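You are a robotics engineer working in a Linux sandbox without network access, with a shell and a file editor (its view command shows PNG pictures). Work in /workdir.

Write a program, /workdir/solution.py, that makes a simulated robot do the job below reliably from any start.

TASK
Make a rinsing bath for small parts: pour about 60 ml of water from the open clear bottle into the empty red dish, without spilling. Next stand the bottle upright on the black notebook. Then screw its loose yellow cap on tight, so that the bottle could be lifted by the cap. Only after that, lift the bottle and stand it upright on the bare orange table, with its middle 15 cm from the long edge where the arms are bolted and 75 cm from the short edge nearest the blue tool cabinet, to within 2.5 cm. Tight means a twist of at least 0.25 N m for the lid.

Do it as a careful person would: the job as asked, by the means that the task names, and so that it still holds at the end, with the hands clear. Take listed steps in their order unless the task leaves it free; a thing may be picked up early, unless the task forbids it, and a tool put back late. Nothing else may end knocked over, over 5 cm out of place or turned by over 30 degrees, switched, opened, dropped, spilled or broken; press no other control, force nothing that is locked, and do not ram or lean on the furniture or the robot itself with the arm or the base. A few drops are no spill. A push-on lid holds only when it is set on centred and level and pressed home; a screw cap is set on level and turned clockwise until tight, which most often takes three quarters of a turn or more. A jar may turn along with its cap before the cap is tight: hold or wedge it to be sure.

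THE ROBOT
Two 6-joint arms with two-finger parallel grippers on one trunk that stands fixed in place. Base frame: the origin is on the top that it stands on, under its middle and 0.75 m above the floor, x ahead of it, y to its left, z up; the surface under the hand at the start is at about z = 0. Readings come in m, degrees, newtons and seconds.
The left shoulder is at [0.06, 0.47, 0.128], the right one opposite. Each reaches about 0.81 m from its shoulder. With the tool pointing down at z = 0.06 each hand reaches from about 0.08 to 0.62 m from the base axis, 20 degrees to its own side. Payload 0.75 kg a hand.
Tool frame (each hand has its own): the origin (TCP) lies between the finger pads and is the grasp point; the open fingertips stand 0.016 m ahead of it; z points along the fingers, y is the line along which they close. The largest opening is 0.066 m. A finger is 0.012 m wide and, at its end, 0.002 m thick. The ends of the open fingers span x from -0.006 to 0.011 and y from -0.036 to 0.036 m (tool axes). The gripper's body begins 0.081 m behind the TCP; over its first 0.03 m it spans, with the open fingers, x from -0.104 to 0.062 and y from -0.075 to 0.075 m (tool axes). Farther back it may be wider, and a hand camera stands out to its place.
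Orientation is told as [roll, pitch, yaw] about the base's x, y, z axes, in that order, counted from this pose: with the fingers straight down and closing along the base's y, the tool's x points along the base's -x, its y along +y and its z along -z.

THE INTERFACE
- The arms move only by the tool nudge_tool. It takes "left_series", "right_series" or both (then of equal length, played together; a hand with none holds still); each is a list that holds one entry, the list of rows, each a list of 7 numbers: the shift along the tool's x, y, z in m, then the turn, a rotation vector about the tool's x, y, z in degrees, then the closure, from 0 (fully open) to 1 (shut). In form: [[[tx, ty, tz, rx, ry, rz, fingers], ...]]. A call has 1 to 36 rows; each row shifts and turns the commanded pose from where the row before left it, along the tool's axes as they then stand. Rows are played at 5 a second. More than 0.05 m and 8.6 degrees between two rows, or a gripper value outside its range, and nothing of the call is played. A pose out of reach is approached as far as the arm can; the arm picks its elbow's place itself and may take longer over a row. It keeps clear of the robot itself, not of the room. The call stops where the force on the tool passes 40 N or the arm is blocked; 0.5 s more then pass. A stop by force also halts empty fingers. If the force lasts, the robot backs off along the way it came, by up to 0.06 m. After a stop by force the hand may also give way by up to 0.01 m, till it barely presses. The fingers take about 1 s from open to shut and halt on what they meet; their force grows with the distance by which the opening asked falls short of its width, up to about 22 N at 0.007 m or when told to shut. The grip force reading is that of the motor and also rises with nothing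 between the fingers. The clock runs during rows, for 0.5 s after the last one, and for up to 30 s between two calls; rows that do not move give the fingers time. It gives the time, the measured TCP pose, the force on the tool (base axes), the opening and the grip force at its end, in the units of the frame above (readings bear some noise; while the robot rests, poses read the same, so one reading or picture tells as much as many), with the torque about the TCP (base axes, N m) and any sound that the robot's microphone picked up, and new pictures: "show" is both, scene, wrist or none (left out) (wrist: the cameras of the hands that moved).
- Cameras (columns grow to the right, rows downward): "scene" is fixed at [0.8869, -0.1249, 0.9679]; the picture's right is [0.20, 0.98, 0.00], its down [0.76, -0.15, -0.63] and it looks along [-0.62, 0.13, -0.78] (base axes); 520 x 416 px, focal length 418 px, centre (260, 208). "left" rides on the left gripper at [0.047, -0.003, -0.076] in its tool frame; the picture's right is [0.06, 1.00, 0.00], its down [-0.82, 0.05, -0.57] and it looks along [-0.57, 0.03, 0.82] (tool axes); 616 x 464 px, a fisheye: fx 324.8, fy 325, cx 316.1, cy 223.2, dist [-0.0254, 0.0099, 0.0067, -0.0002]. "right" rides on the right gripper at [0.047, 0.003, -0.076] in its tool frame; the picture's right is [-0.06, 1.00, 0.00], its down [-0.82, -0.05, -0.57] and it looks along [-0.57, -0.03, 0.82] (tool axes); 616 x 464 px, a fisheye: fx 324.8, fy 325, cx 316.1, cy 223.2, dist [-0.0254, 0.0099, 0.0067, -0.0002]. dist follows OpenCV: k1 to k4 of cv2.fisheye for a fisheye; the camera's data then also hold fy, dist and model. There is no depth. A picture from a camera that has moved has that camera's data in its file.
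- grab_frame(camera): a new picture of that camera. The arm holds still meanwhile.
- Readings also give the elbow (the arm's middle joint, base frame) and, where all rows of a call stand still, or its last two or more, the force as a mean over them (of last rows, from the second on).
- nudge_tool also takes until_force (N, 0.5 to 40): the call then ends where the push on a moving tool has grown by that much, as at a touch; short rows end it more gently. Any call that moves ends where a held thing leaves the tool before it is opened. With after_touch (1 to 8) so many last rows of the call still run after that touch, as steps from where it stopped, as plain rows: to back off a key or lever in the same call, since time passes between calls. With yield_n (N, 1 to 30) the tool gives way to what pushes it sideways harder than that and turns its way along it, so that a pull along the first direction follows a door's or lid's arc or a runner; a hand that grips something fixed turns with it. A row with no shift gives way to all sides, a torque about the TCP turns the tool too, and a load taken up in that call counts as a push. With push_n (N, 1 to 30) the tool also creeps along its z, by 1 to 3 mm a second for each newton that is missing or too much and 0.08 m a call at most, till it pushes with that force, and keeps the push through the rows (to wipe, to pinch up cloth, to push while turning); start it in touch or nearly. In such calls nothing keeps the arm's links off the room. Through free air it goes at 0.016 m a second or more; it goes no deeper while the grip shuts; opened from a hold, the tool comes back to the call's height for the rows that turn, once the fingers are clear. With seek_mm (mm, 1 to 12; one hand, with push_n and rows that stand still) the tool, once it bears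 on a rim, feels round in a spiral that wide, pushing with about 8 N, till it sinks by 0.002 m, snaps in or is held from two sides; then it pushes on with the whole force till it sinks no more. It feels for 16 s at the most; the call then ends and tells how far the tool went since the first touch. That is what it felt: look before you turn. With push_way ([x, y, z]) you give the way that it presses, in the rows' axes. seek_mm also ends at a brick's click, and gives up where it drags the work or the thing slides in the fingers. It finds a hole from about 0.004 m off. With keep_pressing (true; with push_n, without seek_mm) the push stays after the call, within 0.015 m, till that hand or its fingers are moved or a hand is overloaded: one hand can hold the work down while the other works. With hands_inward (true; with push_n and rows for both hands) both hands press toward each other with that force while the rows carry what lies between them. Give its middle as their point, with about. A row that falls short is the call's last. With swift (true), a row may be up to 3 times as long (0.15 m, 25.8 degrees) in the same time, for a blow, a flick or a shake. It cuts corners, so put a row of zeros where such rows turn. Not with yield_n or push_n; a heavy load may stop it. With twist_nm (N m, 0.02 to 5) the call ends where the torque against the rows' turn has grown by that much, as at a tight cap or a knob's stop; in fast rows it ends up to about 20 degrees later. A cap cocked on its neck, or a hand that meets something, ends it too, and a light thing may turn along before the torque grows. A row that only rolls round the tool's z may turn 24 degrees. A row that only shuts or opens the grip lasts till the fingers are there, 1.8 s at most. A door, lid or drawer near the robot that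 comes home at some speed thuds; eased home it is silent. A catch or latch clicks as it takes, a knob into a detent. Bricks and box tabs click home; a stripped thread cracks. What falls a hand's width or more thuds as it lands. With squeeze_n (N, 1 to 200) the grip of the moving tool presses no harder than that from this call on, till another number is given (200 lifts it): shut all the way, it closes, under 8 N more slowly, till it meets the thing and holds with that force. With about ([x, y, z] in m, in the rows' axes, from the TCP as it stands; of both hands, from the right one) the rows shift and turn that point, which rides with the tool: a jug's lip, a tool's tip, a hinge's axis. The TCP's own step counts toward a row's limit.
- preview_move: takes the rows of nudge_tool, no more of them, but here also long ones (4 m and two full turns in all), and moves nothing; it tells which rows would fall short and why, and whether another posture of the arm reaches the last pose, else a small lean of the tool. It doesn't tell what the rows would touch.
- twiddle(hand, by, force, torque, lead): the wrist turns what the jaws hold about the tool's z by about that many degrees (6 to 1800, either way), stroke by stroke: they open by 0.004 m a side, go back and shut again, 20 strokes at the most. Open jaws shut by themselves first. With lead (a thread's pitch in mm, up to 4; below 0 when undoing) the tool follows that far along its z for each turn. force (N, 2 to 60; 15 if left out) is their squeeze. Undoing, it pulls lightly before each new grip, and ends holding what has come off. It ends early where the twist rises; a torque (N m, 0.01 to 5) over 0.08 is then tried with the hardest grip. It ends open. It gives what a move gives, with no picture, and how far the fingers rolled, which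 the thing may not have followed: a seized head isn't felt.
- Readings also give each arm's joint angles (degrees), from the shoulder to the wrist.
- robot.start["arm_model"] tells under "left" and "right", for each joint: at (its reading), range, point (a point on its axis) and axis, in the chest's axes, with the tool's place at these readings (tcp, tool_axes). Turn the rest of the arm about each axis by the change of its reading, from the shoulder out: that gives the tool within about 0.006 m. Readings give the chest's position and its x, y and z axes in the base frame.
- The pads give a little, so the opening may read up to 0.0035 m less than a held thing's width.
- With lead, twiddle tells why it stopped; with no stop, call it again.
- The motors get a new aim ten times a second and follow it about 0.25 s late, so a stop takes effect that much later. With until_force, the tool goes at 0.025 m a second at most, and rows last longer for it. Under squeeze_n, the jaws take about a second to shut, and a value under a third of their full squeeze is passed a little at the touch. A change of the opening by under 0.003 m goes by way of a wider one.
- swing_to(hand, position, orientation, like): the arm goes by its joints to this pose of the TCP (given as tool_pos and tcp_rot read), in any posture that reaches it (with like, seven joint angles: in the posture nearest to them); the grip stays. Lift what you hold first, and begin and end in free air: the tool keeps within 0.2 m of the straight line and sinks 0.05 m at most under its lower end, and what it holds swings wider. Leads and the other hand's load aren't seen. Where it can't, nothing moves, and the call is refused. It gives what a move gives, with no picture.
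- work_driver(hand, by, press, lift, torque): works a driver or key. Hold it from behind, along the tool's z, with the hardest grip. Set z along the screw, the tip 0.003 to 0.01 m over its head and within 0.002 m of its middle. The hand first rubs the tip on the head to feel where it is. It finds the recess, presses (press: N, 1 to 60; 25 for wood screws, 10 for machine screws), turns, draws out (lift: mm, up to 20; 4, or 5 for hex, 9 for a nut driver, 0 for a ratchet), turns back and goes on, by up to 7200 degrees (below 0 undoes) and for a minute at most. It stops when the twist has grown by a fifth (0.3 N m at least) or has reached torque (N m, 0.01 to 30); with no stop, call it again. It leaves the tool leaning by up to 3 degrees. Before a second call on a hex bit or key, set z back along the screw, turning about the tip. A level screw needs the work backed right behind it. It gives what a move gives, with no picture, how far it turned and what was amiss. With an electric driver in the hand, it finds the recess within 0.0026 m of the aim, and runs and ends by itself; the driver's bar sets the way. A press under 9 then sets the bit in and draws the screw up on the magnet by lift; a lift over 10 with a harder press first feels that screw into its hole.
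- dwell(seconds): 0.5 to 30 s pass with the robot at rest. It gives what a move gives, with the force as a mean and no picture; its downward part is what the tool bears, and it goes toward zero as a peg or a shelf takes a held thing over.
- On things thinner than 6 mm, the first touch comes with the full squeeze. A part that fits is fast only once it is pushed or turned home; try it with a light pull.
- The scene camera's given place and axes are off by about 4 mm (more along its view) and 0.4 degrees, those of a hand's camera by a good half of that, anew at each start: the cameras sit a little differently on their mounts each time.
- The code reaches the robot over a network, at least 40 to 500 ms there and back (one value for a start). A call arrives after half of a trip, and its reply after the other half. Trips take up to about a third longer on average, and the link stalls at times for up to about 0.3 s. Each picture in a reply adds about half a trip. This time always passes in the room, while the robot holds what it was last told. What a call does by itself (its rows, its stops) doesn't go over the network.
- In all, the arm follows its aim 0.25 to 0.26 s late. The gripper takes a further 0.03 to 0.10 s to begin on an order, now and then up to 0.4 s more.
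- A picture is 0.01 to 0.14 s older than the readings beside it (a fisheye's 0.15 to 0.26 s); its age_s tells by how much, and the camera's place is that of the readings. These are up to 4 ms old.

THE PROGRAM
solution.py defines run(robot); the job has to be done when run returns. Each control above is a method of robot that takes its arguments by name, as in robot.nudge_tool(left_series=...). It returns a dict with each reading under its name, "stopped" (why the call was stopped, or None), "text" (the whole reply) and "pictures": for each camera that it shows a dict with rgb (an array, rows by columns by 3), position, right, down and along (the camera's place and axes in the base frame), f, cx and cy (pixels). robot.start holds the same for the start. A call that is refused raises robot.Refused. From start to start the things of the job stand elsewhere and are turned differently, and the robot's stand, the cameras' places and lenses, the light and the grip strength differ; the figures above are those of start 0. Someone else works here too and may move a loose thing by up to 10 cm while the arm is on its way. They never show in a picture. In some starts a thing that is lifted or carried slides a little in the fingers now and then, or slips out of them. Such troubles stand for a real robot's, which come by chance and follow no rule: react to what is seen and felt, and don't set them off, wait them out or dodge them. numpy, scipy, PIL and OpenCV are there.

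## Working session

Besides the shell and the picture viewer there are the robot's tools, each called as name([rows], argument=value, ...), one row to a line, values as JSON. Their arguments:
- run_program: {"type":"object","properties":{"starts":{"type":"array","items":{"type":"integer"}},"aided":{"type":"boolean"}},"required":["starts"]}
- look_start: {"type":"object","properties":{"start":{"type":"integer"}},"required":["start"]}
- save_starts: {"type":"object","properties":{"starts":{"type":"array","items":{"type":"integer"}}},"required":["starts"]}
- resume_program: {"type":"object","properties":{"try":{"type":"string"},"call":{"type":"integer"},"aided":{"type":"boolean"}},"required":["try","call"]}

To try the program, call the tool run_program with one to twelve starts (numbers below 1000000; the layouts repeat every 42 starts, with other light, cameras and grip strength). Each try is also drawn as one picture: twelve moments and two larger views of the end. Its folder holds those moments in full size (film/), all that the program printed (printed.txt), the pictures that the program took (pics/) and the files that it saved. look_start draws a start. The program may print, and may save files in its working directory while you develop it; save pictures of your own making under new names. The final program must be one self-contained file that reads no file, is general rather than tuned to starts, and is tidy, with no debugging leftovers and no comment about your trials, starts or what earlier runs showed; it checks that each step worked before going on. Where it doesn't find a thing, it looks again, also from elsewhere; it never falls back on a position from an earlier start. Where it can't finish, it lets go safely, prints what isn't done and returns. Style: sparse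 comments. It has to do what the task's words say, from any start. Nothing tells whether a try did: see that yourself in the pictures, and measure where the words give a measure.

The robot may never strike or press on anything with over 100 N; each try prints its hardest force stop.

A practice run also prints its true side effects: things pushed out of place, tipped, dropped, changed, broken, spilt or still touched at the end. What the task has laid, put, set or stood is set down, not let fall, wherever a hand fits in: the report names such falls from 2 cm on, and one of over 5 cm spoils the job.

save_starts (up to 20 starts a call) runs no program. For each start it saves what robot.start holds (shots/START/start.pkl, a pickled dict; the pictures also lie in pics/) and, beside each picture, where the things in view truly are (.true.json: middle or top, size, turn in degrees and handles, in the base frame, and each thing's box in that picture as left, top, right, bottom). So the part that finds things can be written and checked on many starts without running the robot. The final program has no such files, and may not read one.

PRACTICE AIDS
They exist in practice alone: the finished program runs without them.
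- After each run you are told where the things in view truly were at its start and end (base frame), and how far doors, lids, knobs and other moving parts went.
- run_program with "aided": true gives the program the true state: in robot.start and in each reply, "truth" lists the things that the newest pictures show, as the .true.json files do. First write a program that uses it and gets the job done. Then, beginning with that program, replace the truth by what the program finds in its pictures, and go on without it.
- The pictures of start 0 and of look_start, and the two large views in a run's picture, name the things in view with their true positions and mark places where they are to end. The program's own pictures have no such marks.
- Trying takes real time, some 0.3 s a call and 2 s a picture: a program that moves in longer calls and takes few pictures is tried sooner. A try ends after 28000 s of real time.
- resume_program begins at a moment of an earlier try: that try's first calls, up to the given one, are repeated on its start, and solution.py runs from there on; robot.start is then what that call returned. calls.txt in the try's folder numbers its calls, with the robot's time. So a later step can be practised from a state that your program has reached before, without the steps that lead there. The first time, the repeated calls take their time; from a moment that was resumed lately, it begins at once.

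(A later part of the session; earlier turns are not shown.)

```bash
cd /workdir; mkdir -p dev; cat > dev/tab.py <<'E'
import json,pickle,glob,numpy as np,cv2,os
ss=sorted(int(os.path.basename(p)) for p in glob.glob('shots/*'))
for s in ss:
    d=pickle.load(open(f'shots/{s}/start.pkl','rb'))
    T={}
    seen={}
    for c in ['scene','right','left']:
        for t in json.load(open(f'shots/{s}/pics/000_{c}.true.json'))['things']:
            T[t['name']]=t
            seen.setdefault(t['name'],'');
            if 'box' in t: seen[t['name']]+=c[0]
    def f(n,k='centre'):
        if n not in T: return '   --   '
        t=T[n]; c=t.get('centre',t.get('top'))
        return f"({c[0]:.3f},{c[1]:.3f},{c[2]:.3f})"+(f"y{t['yaw']:.0f}" if n in('notebook','table front strip') else '')
    print(s,'B',f('water bottle'),'L',f('lid'),'D',f('red parts dish'),'N',f('notebook'),'T',f('table front strip'),'W',f('rear port wheel'))
print()
for s in ss:
    d=pickle.load(open(f'shots/{s}/start.pkl','rb'))
    T={}
    for c in ['scene','right','left']:
        for t in json.load(open(f'shots/{s}/pics/000_{c}.true.json'))['things']:
            T[t['name']]=t
    p=d['pictures']['scene']
    print(s,[T[n]['size'] if n in T else None for n in ['water bottle','lid','red parts dish','notebook']],p['position'],p['f'],p['rgb'].shape,d['right_tool_pos'],d['left_tool_pos'],d['arm_model']['right']['point'][1],d['arm_model']['left']['point'][1])
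ims=[cv2.imread(f'shots/{s}/pics/000_scene.png') for s in ss]
for k in range(0,len(ims),12):
    g=ims[k:k+12]
    g=[cv2.putText(cv2.resize(i,(520,416)),str(ss[k+j]),(5,25),0,0.9,(255,255,255),2) for j,i in enumerate(g)]
    while len(g)<12:g.append(np.zeros_like(g[0]))
    cv2.imwrite(f'dev/sheet{k//12}.png',np.vstack([np.hstack(g[i:i+4]) for i in range(0,12,4)]))
E
python3 dev/tab.py
```

```text
0 B (0.052,-0.217,0.107) L (0.080,-0.300,0.007) D (0.252,-0.325,0.023) N (0.454,-0.299,0.013)y166 T (0.040,0.150,0.000)y-90 W (0.404,-0.090,0.178)
1 B (0.051,-0.126,0.107) L    --    D (0.252,-0.379,0.023) N (0.308,-0.240,0.013)y180 T (-0.010,0.200,0.000)y-90 W (0.354,-0.040,0.178)
2 B (0.059,-0.169,0.107) L (0.080,-0.250,0.007) D (0.230,-0.308,0.023) N (0.399,-0.361,0.013)y7 T (0.040,0.200,0.000)y-90 W (0.404,-0.040,0.178)
3 B (0.100,-0.127,0.107) L (0.080,-0.300,0.007) D (0.230,-0.357,0.023) N (0.409,-0.338,0.013)y121 T (0.040,0.150,0.000)y-90 W (0.404,-0.090,0.178)
4 B (0.105,-0.220,0.107) L (0.080,-0.300,0.007) D (0.246,-0.307,0.023) N (0.388,-0.263,0.013)y11 T (0.040,0.150,0.000)y-90 W (0.404,-0.090,0.178)
5 B (0.119,-0.184,0.107) L    --    D (0.274,-0.418,0.023) N (0.461,-0.253,0.013)y-130 T (0.040,0.150,0.000)y-90 W (0.404,-0.090,0.178)
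6 B (0.117,-0.117,0.107) L (0.080,-0.300,0.007) D (0.230,-0.357,0.023) N (0.469,-0.394,0.013)y23 T (0.040,0.150,0.000)y-90 W (0.404,-0.090,0.178)
7 B (0.083,-0.105,0.107) L    --    D (0.260,-0.427,0.023) N (0.460,-0.406,0.013)y-50 T (0.040,0.150,0.000)y-90 W (0.404,-0.090,0.178)
8 B (0.109,-0.211,0.107) L (0.080,-0.300,0.007) D (0.230,-0.357,0.023) N (0.399,-0.236,0.013)y-62 T (0.040,0.150,0.000)y-90 W (0.404,-0.090,0.178)
9 B (0.128,-0.079,0.107) L (0.080,-0.300,0.007) D (0.230,-0.358,0.023) N (0.424,-0.330,0.013)y-43 T (0.040,0.150,0.000)y-90 W (0.404,-0.090,0.178)
10 B (0.138,-0.098,0.107) L    --    D (0.230,-0.357,0.023) N (0.407,-0.276,0.013)y133 T (0.040,0.150,0.000)y-90 W (0.404,-0.090,0.178)
11 B (0.128,-0.075,0.107) L (0.080,-0.300,0.007) D (0.230,-0.358,0.023) N (0.433,-0.254,0.013)y60 T (0.040,0.150,0.000)y-90 W (0.404,-0.090,0.178)
12 B (0.118,-0.082,0.107) L (0.080,-0.300,0.007) D (0.298,-0.404,0.023) N (0.471,-0.307,0.013)y-108 T (0.040,0.150,0.000)y-90 W (0.404,-0.090,0.178)
13 B (0.010,-0.170,0.107) L (0.080,-0.300,0.007) D (0.264,-0.432,0.023) N (0.450,-0.377,0.013)y-131 T (0.040,0.150,0.000)y-90 W (0.404,-0.090,0.178)
14 B (0.016,-0.162,0.107) L (0.030,-0.250,0.007) D (0.180,-0.307,0.023) N (0.354,-0.340,0.013)y43 T (-0.010,0.200,0.000)y-90 W (0.354,-0.040,0.178)
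15 B (0.056,-0.183,0.107) L (0.080,-0.300,0.007) D (0.230,-0.358,0.023) N (0.434,-0.368,0.013)y43 T (0.040,0.150,0.000)y-90 W (0.404,-0.090,0.178)
16 B (0.112,-0.069,0.107) L (0.080,-0.300,0.007) D (0.230,-0.357,0.023) N (0.483,-0.304,0.013)y147 T (0.040,0.150,0.000)y-90 W (0.404,-0.090,0.178)
17 B (0.137,-0.120,0.107) L    --    D (0.230,-0.358,0.023) N (0.447,-0.344,0.013)y-97 T (0.040,0.150,0.000)y-90 W (0.404,-0.090,0.178)
18 B (0.048,-0.128,0.107) L    --    D (0.180,-0.308,0.023) N (0.380,-0.338,0.013)y59 T (-0.010,0.200,0.000)y-90 W (0.354,-0.040,0.178)
19 B (0.030,-0.136,0.107) L (0.080,-0.250,0.007) D (0.237,-0.363,0.023) N (0.408,-0.241,0.013)y69 T (0.040,0.200,0.000)y-90 W (0.404,-0.040,0.178)
20 B (0.041,-0.103,0.107) L (0.030,-0.250,0.007) D (0.180,-0.308,0.023) N (0.341,-0.371,0.013)y-105 T (-0.010,0.200,0.000)y-90 W (0.354,-0.040,0.178)
21 B (0.128,-0.108,0.107) L (0.080,-0.300,0.007) D (0.262,-0.302,0.023) N (0.465,-0.299,0.013)y76 T (0.040,0.150,0.000)y-90 W (0.404,-0.090,0.178)
22 B (0.088,-0.109,0.107) L (0.030,-0.250,0.007) D (0.180,-0.308,0.023) N (0.398,-0.226,0.013)y29 T    --    W (0.354,-0.040,0.178)
23 B (0.079,-0.112,0.107) L    --    D (0.209,-0.242,0.023) N (0.380,-0.310,0.013)y-143 T (-0.010,0.200,0.000)y-90 W (0.354,-0.040,0.178)
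24 B (0.045,-0.136,0.107) L (0.080,-0.300,0.007) D (0.230,-0.358,0.023) N (0.415,-0.378,0.013)y-48 T (0.040,0.150,0.000)y-90 W (0.404,-0.090,0.178)
25 B (0.058,-0.171,0.107) L    --    D (0.180,-0.308,0.023) N (0.374,-0.276,0.013)y-164 T (-0.010,0.200,0.000)y-90 W    --   
26 B (0.107,-0.104,0.107) L (0.080,-0.300,0.007) D (0.230,-0.358,0.023) N (0.418,-0.374,0.013)y91 T (0.040,0.150,0.000)y-90 W (0.404,-0.090,0.178)
27 B (0.032,-0.217,0.107) L (0.080,-0.300,0.007) D (0.230,-0.357,0.023) N (0.408,-0.284,0.013)y69 T (0.040,0.150,0.000)y-90 W (0.404,-0.090,0.178)
28 B (0.003,-0.165,0.107) L    --    D (0.180,-0.308,0.023) N (0.385,-0.196,0.013)y-149 T (-0.010,0.200,0.000)y-90 W (0.354,-0.040,0.178)
29 B (0.057,-0.117,0.107) L (0.080,-0.300,0.007) D (0.230,-0.358,0.023) N (0.403,-0.275,0.013)y-74 T (0.040,0.150,0.000)y-90 W (0.404,-0.090,0.178)
30 B (0.096,-0.100,0.107) L    --    D (0.307,-0.329,0.023) N (0.481,-0.341,0.013)y-93 T (0.040,0.150,0.000)y-90 W (0.404,-0.090,0.178)
31 B (0.075,-0.120,0.107) L (0.080,-0.300,0.007) D (0.230,-0.358,0.023) N (0.480,-0.343,0.013)y150 T (0.040,0.150,0.000)y-90 W (0.404,-0.090,0.178)
32 B (0.072,-0.136,0.107) L    --    D (0.180,-0.307,0.023) N (0.419,-0.362,0.013)y-85 T (-0.010,0.200,0.000)y-90 W (0.354,-0.040,0.178)
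33 B (0.138,-0.159,0.107) L (0.080,-0.300,0.007) D (0.281,-0.278,0.023) N (0.467,-0.273,0.013)y-59 T (0.040,0.150,0.000)y-90 W (0.404,-0.090,0.178)
34 B (0.106,-0.176,0.107) L (0.080,-0.300,0.007) D (0.245,-0.390,0.023) N (0.413,-0.283,0.013)y-130 T (0.040,0.150,0.000)y-90 W (0.404,-0.090,0.178)
35 B (0.129,-0.097,0.107) L (0.080,-0.300,0.007) D (0.230,-0.358,0.023) N (0.480,-0.272,0.013)y99 T (0.040,0.150,0.000)y-90 W (0.404,-0.090,0.178)
36 B (0.138,-0.124,0.107) L (0.080,-0.250,0.007) D (0.230,-0.308,0.023) N (0.406,-0.200,0.013)y163 T (0.040,0.200,0.000)y-90 W (0.404,-0.040,0.178)
37 B (0.040,-0.223,0.107) L (0.080,-0.300,0.007) D (0.259,-0.261,0.023) N (0.466,-0.318,0.013)y-149 T (0.040,0.150,0.000)y-90 W (0.404,-0.090,0.178)
38 B (0.031,-0.188,0.107) L    --    D (0.230,-0.358,0.023) N (0.433,-0.386,0.013)y93 T (0.040,0.150,0.000)y-90 W (0.404,-0.090,0.178)
39 B (0.067,-0.100,0.107) L (0.080,-0.300,0.007) D (0.230,-0.358,0.023) N (0.471,-0.398,0.013)y-27 T (0.040,0.150,0.000)y-90 W (0.404,-0.090,0.178)
40 B (0.023,-0.128,0.107) L    --    D (0.180,-0.307,0.023) N (0.345,-0.232,0.013)y-26 T (-0.010,0.200,0.000)y-90 W    --   
41 B (0.027,-0.150,0.107) L (0.030,-0.250,0.007) D (0.199,-0.325,0.023) N (0.416,-0.258,0.013)y-42 T (-0.010,0.200,0.000)y-90 W (0.354,-0.040,0.178)
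42 B (0.052,-0.217,0.107) L (0.080,-0.300,0.007) D (0.252,-0.325,0.023) N (0.454,-0.299,0.013)y166 T (0.040,0.150,0.000)y-90 W (0.404,-0.090,0.178)
43 B (0.051,-0.126,0.107) L (0.030,-0.250,0.007) D (0.252,-0.379,0.023) N (0.308,-0.240,0.013)y180 T (-0.010,0.200,0.000)y-90 W (0.354,-0.040,0.178)
44 B (0.059,-0.169,0.107) L (0.080,-0.250,0.007) D (0.230,-0.308,0.023) N (0.399,-0.361,0.013)y7 T (0.040,0.200,0.000)y-90 W (0.404,-0.040,0.178)
45 B (0.100,-0.127,0.107) L (0.080,-0.300,0.007) D (0.230,-0.358,0.023) N (0.409,-0.338,0.013)y121 T (0.040,0.150,0.000)y-90 W (0.404,-0.090,0.178)

0 [[0.064, 0.064, 0.213], [0.032, 0.032, 0.013], [0.128, 0.125, 0.035], [0.105, 0.148, 0.013]] [ 0.8869 -0.1249  0.9679] 418.3 (416, 520, 3) [0.2731, -0.4249, 0.3216] [0.3005, 0.47, 0.3264] [0.06, -0.47, 0.0] [0.06, 0.47, 0.0]
1 [[0.064, 0.064, 0.213], None, [0.128, 0.125, 0.035], [0.105, 0.148, 0.013]] [0.6372 0.3038 1.038 ] 472.6 (416, 520, 3) [0.3667, -0.4474, 0.3205] [0.3001, 0.4696, 0.3259] [0.06, -0.47, 0.0] [0.06, 0.47, 0.0]
2 [[0.064, 0.064, 0.213], [0.032, 0.032, 0.013], [0.128, 0.125, 0.035], [0.105, 0.148, 0.013]] [-0.0095 -0.2275  1.2133] 571.5 (416, 520, 3) [0.3227, -0.4096, 0.3216] [0.3005, 0.4702, 0.326] [0.06, -0.47, 0.0] [0.06, 0.47, 0.0]
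3 [[0.064, 0.064, 0.213], [0.032, 0.032, 0.013], [0.128, 0.125, 0.035], [0.105, 0.148, 0.013]] [-0.4799 -0.1955  0.9775] 523.9 (416, 520, 3) [0.2699, -0.3199, 0.321] [0.3003, 0.4701, 0.3257] [0.06, -0.47, 0.0] [0.06, 0.47, 0.0]
4 [[0.064, 0.064, 0.213], [0.032, 0.032, 0.013], [0.128, 0.125, 0.035], [0.105, 0.148, 0.013]] [ 0.0451 -0.1873  1.5368] 571.5 (416, 520, 3) [0.2813, -0.361, 0.3763] [0.3001, 0.4701, 0.3264] [0.06, -0.47, 0.0] [0.06, 0.47, 0.0]
5 [[0.064, 0.064, 0.213], None, [0.128, 0.125, 0.035], [0.105, 0.148, 0.013]] [ 0.103  -0.0994  1.2136] 511.7 (416, 520, 3) [0.3271, -0.47, 0.3209] [0.3005, 0.4698, 0.3258] [0.06, -0.47, 0.0] [0.06, 0.47, 0.0]
6 [[0.064, 0.064, 0.213], [0.032, 0.032, 0.013], [0.128, 0.125, 0.035], [0.105, 0.148, 0.013]] [ 0.1202 -0.1091  1.2956] 498.9 (416, 520, 3) [0.2619, -0.3601, 0.3216] [0.3005, 0.4699, 0.326] [0.06, -0.47, 0.0] [0.06, 0.47, 0.0]
7 [[0.064, 0.064, 0.213], None, [0.128, 0.125, 0.035], [0.105, 0.148, 0.013]] [ 0.0374 -0.1698  1.2705] 571.5 (416, 520, 3) [0.3244, -0.4782, 0.3208] [0.3007, 0.4703, 0.3259] [0.06, -0.47, 0.0] [0.06, 0.47, 0.0]
8 [[0.064, 0.064, 0.213], [0.032, 0.032, 0.013], [0.128, 0.125, 0.035], [0.105, 0.148, 0.013]] [ 0.0723 -0.2618  1.1341] 571.5 (416, 520, 3) [0.3072, -0.3749, 0.3438] [0.3005, 0.4698, 0.3403] [0.06, -0.47, 0.0] [0.06, 0.47, 0.0]
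9 [[0.064, 0.064, 0.213], [0.032, 0.032, 0.013], [0.128, 0.125, 0.035], [0.105, 0.148, 0.013]] [0.3999 0.3099 1.2126] 571.5 (416, 520, 3) [0.2873, -0.3039, 0.343] [0.3002, 0.4695, 0.3398] [0.06, -0.47, 0.0] [0.06, 0.47, 0.0]
10 [[0.064, 0.064, 0.213], None, [0.128, 0.125, 0.035], [0.105, 0.148, 0.013]] [ 0.1061 -0.2154  1.542 ] 571.5 (416, 520, 3) [0.3147, -0.4657, 0.3442] [0.3008, 0.4699, 0.3408] [0.06, -0.47, 0.0] [0.06, 0.47, 0.0]
11 [[0.064, 0.064, 0.213], [0.032, 0.032, 0.013], [0.128, 0.125, 0.035], [0.105, 0.148, 0.013]] [ 0.1091 -0.0778  1.2084] 444.7 (416, 520, 3) [0.2467, -0.3383, 0.3679] [0.3008, 0.4704, 0.365] [0.06, -0.47, 0.0] [0.06, 0.47, 0.0]
12 [[0.064, 0.064, 0.213], [0.032, 0.032, 0.013], [0.128, 0.125, 0.035], [0.105, 0.148, 0.013]] [0.4082 1.0005 1.1298] 571.5 (416, 520, 3) [0.3075, -0.4507, 0.3211] [0.3004, 0.4703, 0.3258] [0.06, -0.47, 0.0] [0.06, 0.47, 0.0]
13 [[0.064, 0.064, 0.213], [0.032, 0.032, 0.013], [0.128, 0.125, 0.035], [0.105, 0.148, 0.013]] [ 0.0166 -0.0935  1.2579] 492.0 (416, 520, 3) [0.2911, -0.3418, 0.3209] [0.3007, 0.4699, 0.3258] [0.06, -0.47, 0.0] [0.06, 0.47, 0.0]
14 [[0.064, 0.064, 0.213], [0.032, 0.032, 0.013], [0.128, 0.125, 0.035], [0.105, 0.148, 0.013]] [ 0.0068 -0.0704  1.5963] 571.5 (416, 520, 3) [0.2653, -0.361, 0.3208] [0.3005, 0.4709, 0.3263] [0.06, -0.47, 0.0] [0.06, 0.47, 0.0]
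15 [[0.064, 0.064, 0.213], [0.032, 0.032, 0.013], [0.128, 0.125, 0.035], [0.105, 0.148, 0.013]] [-0.5956  0.2094  0.8559] 500.4 (416, 520, 3) [0.2444, -0.3399, 0.3735] [0.3002, 0.4701, 0.3265] [0.06, -0.47, 0.0] [0.06, 0.47, 0.0]
16 [[0.064, 0.064, 0.213], [0.032, 0.032, 0.013], [0.128, 0.125, 0.035], [0.105, 0.148, 0.013]] [ 0.044  -0.118   1.2461] 563.4 (416, 520, 3) [0.2719, -0.3182, 0.3213] [0.3004, 0.4699, 0.326] [0.06, -0.47, 0.0] [0.06, 0.47, 0.0]
17 [[0.064, 0.064, 0.213], None, [0.128, 0.125, 0.035], [0.105, 0.148, 0.013]] [ 0.1361 -0.0425  1.2379] 571.5 (416, 520, 3) [0.3152, -0.4827, 0.321] [0.3004, 0.4699, 0.3256] [0.06, -0.47, 0.0] [0.06, 0.47, 0.0]
18 [[0.064, 0.064, 0.213], None, [0.128, 0.125, 0.035], [0.105, 0.148, 0.013]] [-0.6541 -0.1231  0.8334] 524.3 (416, 520, 3) [0.3229, -0.397, 0.3206] [0.3006, 0.4702, 0.3263] [0.06, -0.47, 0.0] [0.06, 0.47, 0.0]
19 [[0.064, 0.064, 0.213], [0.032, 0.032, 0.013], [0.128, 0.125, 0.035], [0.105, 0.148, 0.013]] [ 0.0238 -0.0712  1.1708] 477.7 (416, 520, 3) [0.284, -0.3677, 0.3215] [0.3003, 0.4704, 0.3256] [0.06, -0.47, 0.0] [0.06, 0.47, 0.0]
20 [[0.064, 0.064, 0.213], [0.032, 0.032, 0.013], [0.128, 0.125, 0.035], [0.105, 0.148, 0.013]] [ 0.0076 -0.0507  1.2496] 549.9 (416, 520, 3) [0.2784, -0.3129, 0.3545] [0.3009, 0.4697, 0.3507] [0.06, -0.47, 0.0] [0.06, 0.47, 0.0]
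21 [[0.064, 0.064, 0.213], [0.032, 0.032, 0.013], [0.128, 0.125, 0.035], [0.105, 0.148, 0.013]] [-0.1505  0.1426  1.1748] 448.9 (416, 520, 3) [0.288, -0.4161, 0.3209] [0.3005, 0.4697, 0.3258] [0.06, -0.47, 0.0] [0.06, 0.47, 0.0]
22 [[0.064, 0.064, 0.213], [0.032, 0.032, 0.013], [0.128, 0.125, 0.035], [0.105, 0.148, 0.013]] [0.389  0.8632 1.2653] 571.5 (416, 520, 3) [0.2849, -0.3067, 0.3207] [0.3005, 0.4704, 0.3262] [0.06, -0.47, 0.0] [0.06, 0.47, 0.0]
23 [[0.064, 0.064, 0.213], None, [0.128, 0.125, 0.035], [0.105, 0.148, 0.013]] [0.2573 0.3146 1.195 ] 571.5 (416, 520, 3) [0.3172, -0.4451, 0.3208] [0.3006, 0.4697, 0.3262] [0.06, -0.47, 0.0] [0.06, 0.47, 0.0]
24 [[0.064, 0.064, 0.213], [0.032, 0.032, 0.013], [0.128, 0.125, 0.035], [0.105, 0.148, 0.013]] [ 0.0744 -0.0829  1.2707] 463.0 (416, 520, 3) [0.349, -0.4273, 0.321] [0.3003, 0.4702, 0.3257] [0.06, -0.47, 0.0] [0.06, 0.47, 0.0]
25 [[0.064, 0.064, 0.213], None, [0.128, 0.125, 0.035], [0.105, 0.148, 0.013]] [-0.0272 -0.2205  1.5178] 571.5 (416, 520, 3) [0.3251, -0.457, 0.3461] [0.3003, 0.4702, 0.3429] [0.06, -0.47, 0.0] [0.06, 0.47, 0.0]
26 [[0.064, 0.064, 0.213], [0.032, 0.032, 0.013], [0.128, 0.125, 0.035], [0.105, 0.148, 0.013]] [ 0.1226 -0.0653  1.2621] 571.5 (416, 520, 3) [0.3123, -0.3854, 0.321] [0.3, 0.4703, 0.3261] [0.06, -0.47, 0.0] [0.06, 0.47, 0.0]
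27 [[0.064, 0.064, 0.213], [0.032, 0.032, 0.013], [0.128, 0.125, 0.035], [0.105, 0.148, 0.013]] [ 0.056  -0.1974  1.1707] 477.5 (416, 520, 3) [0.3048, -0.458, 0.3531] [0.3003, 0.4703, 0.3258] [0.06, -0.47, 0.0] [0.06, 0.47, 0.0]
28 [[0.064, 0.064, 0.213], None, [0.128, 0.125, 0.035], [0.105, 0.148, 0.013]] [-0.5789 -0.4715  1.1514] 571.5 (416, 520, 3) [0.3411, -0.4014, 0.321] [0.3006, 0.4706, 0.326] [0.06, -0.47, 0.0] [0.06, 0.47, 0.0]
29 [[0.064, 0.064, 0.213], [0.032, 0.032, 0.013], [0.128, 0.125, 0.035], [0.105, 0.148, 0.013]] [-0.0197 -0.0496  1.5364] 571.5 (416, 520, 3) [0.3193, -0.3944, 0.3204] [0.3009, 0.4702, 0.3255] [0.06, -0.47, 0.0] [0.06, 0.47, 0.0]
30 [[0.064, 0.064, 0.213], None, [0.128, 0.125, 0.035], [0.105, 0.148, 0.013]] [ 0.1439 -0.1715  1.2352] 522.1 (416, 520, 3) [0.342, -0.4713, 0.3213] [0.3008, 0.4698, 0.3259] [0.06, -0.47, 0.0] [0.06, 0.47, 0.0]
31 [[0.064, 0.064, 0.213], [0.032, 0.032, 0.013], [0.128, 0.125, 0.035], [0.105, 0.148, 0.013]] [ 0.0026 -0.2066  1.239 ] 571.5 (416, 520, 3) [0.3101, -0.4321, 0.3489] [0.3007, 0.4698, 0.3454] [0.06, -0.47, 0.0] [0.06, 0.47, 0.0]
32 [[0.064, 0.064, 0.213], None, [0.128, 0.125, 0.035], [0.105, 0.148, 0.013]] [-0.584   0.0111  0.9255] 490.7 (416, 520, 3) [0.3647, -0.4449, 0.3202] [0.3003, 0.4702, 0.3259] [0.06, -0.47, 0.0] [0.06, 0.47, 0.0]
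33 [[0.064, 0.064, 0.213], [0.032, 0.032, 0.013], [0.128, 0.125, 0.035], [0.105, 0.148, 0.013]] [ 0.1051 -0.2161  1.2219] 571.5 (416, 520, 3) [0.2786, -0.3127, 0.3212] [0.3004, 0.47, 0.3258] [0.06, -0.47, 0.0] [0.06, 0.47, 0.0]
34 [[0.064, 0.064, 0.213], [0.032, 0.032, 0.013], [0.128, 0.125, 0.035], [0.105, 0.148, 0.013]] [-0.1159 -0.0592  0.6578] 260.8 (416, 520, 3) [0.286, -0.3058, 0.3435] [0.3007, 0.4702, 0.3403] [0.06, -0.47, 0.0] [0.06, 0.47, 0.0]
35 [[0.064, 0.064, 0.213], [0.032, 0.032, 0.013], [0.128, 0.125, 0.035], [0.105, 0.148, 0.013]] [ 0.2199 -0.0901  1.2147] 561.6 (416, 520, 3) [0.2982, -0.4476, 0.3212] [0.3003, 0.4703, 0.3256] [0.06, -0.47, 0.0] [0.06, 0.47, 0.0]
36 [[0.064, 0.064, 0.213], [0.032, 0.032, 0.013], [0.128, 0.125, 0.035], [0.105, 0.148, 0.013]] [ 0.0884 -0.21    1.1438] 563.3 (416, 520, 3) [0.3358, -0.3899, 0.3211] [0.3003, 0.4705, 0.3259] [0.06, -0.47, 0.0] [0.06, 0.47, 0.0]
37 [[0.064, 0.064, 0.213], [0.032, 0.032, 0.013], [0.128, 0.125, 0.035], [0.105, 0.148, 0.013]] [-0.6022 -0.3211  1.2935] 571.5 (416, 520, 3) [0.275, -0.3145, 0.3698] [0.3, 0.4704, 0.3265] [0.06, -0.47, 0.0] [0.06, 0.47, 0.0]
38 [[0.064, 0.064, 0.213], None, [0.128, 0.125, 0.035], [0.105, 0.148, 0.013]] [1.1424 0.8049 1.5125] 571.5 (416, 520, 3) [0.3359, -0.4781, 0.321] [0.3007, 0.4698, 0.3265] [0.06, -0.47, 0.0] [0.06, 0.47, 0.0]
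39 [[0.064, 0.064, 0.213], [0.032, 0.032, 0.013], [0.128, 0.125, 0.035], [0.105, 0.148, 0.013]] [-0.9846  0.0332  0.9724] 571.5 (416, 520, 3) [0.2886, -0.3624, 0.3205] [0.3007, 0.4704, 0.3256] [0.06, -0.47, 0.0] [0.06, 0.47, 0.0]
40 [[0.064, 0.064, 0.213], None, [0.128, 0.125, 0.035], [0.105, 0.148, 0.013]] [-0.7389 -0.2766  1.1599] 571.5 (416, 520, 3) [0.3075, -0.4726, 0.3595] [0.3013, 0.4704, 0.3569] [0.06, -0.47, 0.0] [0.06, 0.47, 0.0]
41 [[0.064, 0.064, 0.213], [0.032, 0.032, 0.013], [0.128, 0.125, 0.035], [0.105, 0.148, 0.013]] [ 0.0201 -0.0682  1.207 ] 471.0 (416, 520, 3) [0.2888, -0.3669, 0.3212] [0.3002, 0.4702, 0.326] [0.06, -0.47, 0.0] [0.06, 0.47, 0.0]
42 [[0.064, 0.064, 0.213], [0.032, 0.032, 0.013], [0.128, 0.125, 0.035], [0.105, 0.148, 0.013]] [ 0.9378 -0.0967  0.9315] 428.1 (416, 520, 3) [0.2832, -0.3083, 0.3213] [0.3005, 0.4698, 0.3261] [0.06, -0.47, 0.0] [0.06, 0.47, 0.0]
43 [[0.064, 0.064, 0.213], [0.032, 0.032, 0.013], [0.128, 0.125, 0.035], [0.105, 0.148, 0.013]] [0.9001 0.1728 0.8351] 394.2 (416, 520, 3) [0.3117, -0.3403, 0.3211] [0.3003, 0.4697, 0.326] [0.06, -0.47, 0.0] [0.06, 0.47, 0.0]
44 [[0.064, 0.064, 0.213], [0.032, 0.032, 0.013], [0.128, 0.125, 0.035], [0.105, 0.148, 0.013]] [ 0.0238 -0.1637  1.233 ] 571.5 (416, 520, 3) [0.3064, -0.393, 0.3215] [0.3006, 0.4702, 0.326] [0.06, -0.47, 0.0] [0.06, 0.47, 0.0]
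45 [[0.064, 0.064, 0.213], [0.032, 0.032, 0.013], [0.128, 0.125, 0.035], [0.105, 0.148, 0.013]] [-0.6415 -0.2469  0.763 ] 542.9 (416, 520, 3) [0.3261, -0.3531, 0.3213] [0.3003, 0.4698, 0.3259] [0.06, -0.47, 0.0] [0.06, 0.47, 0.0]
```

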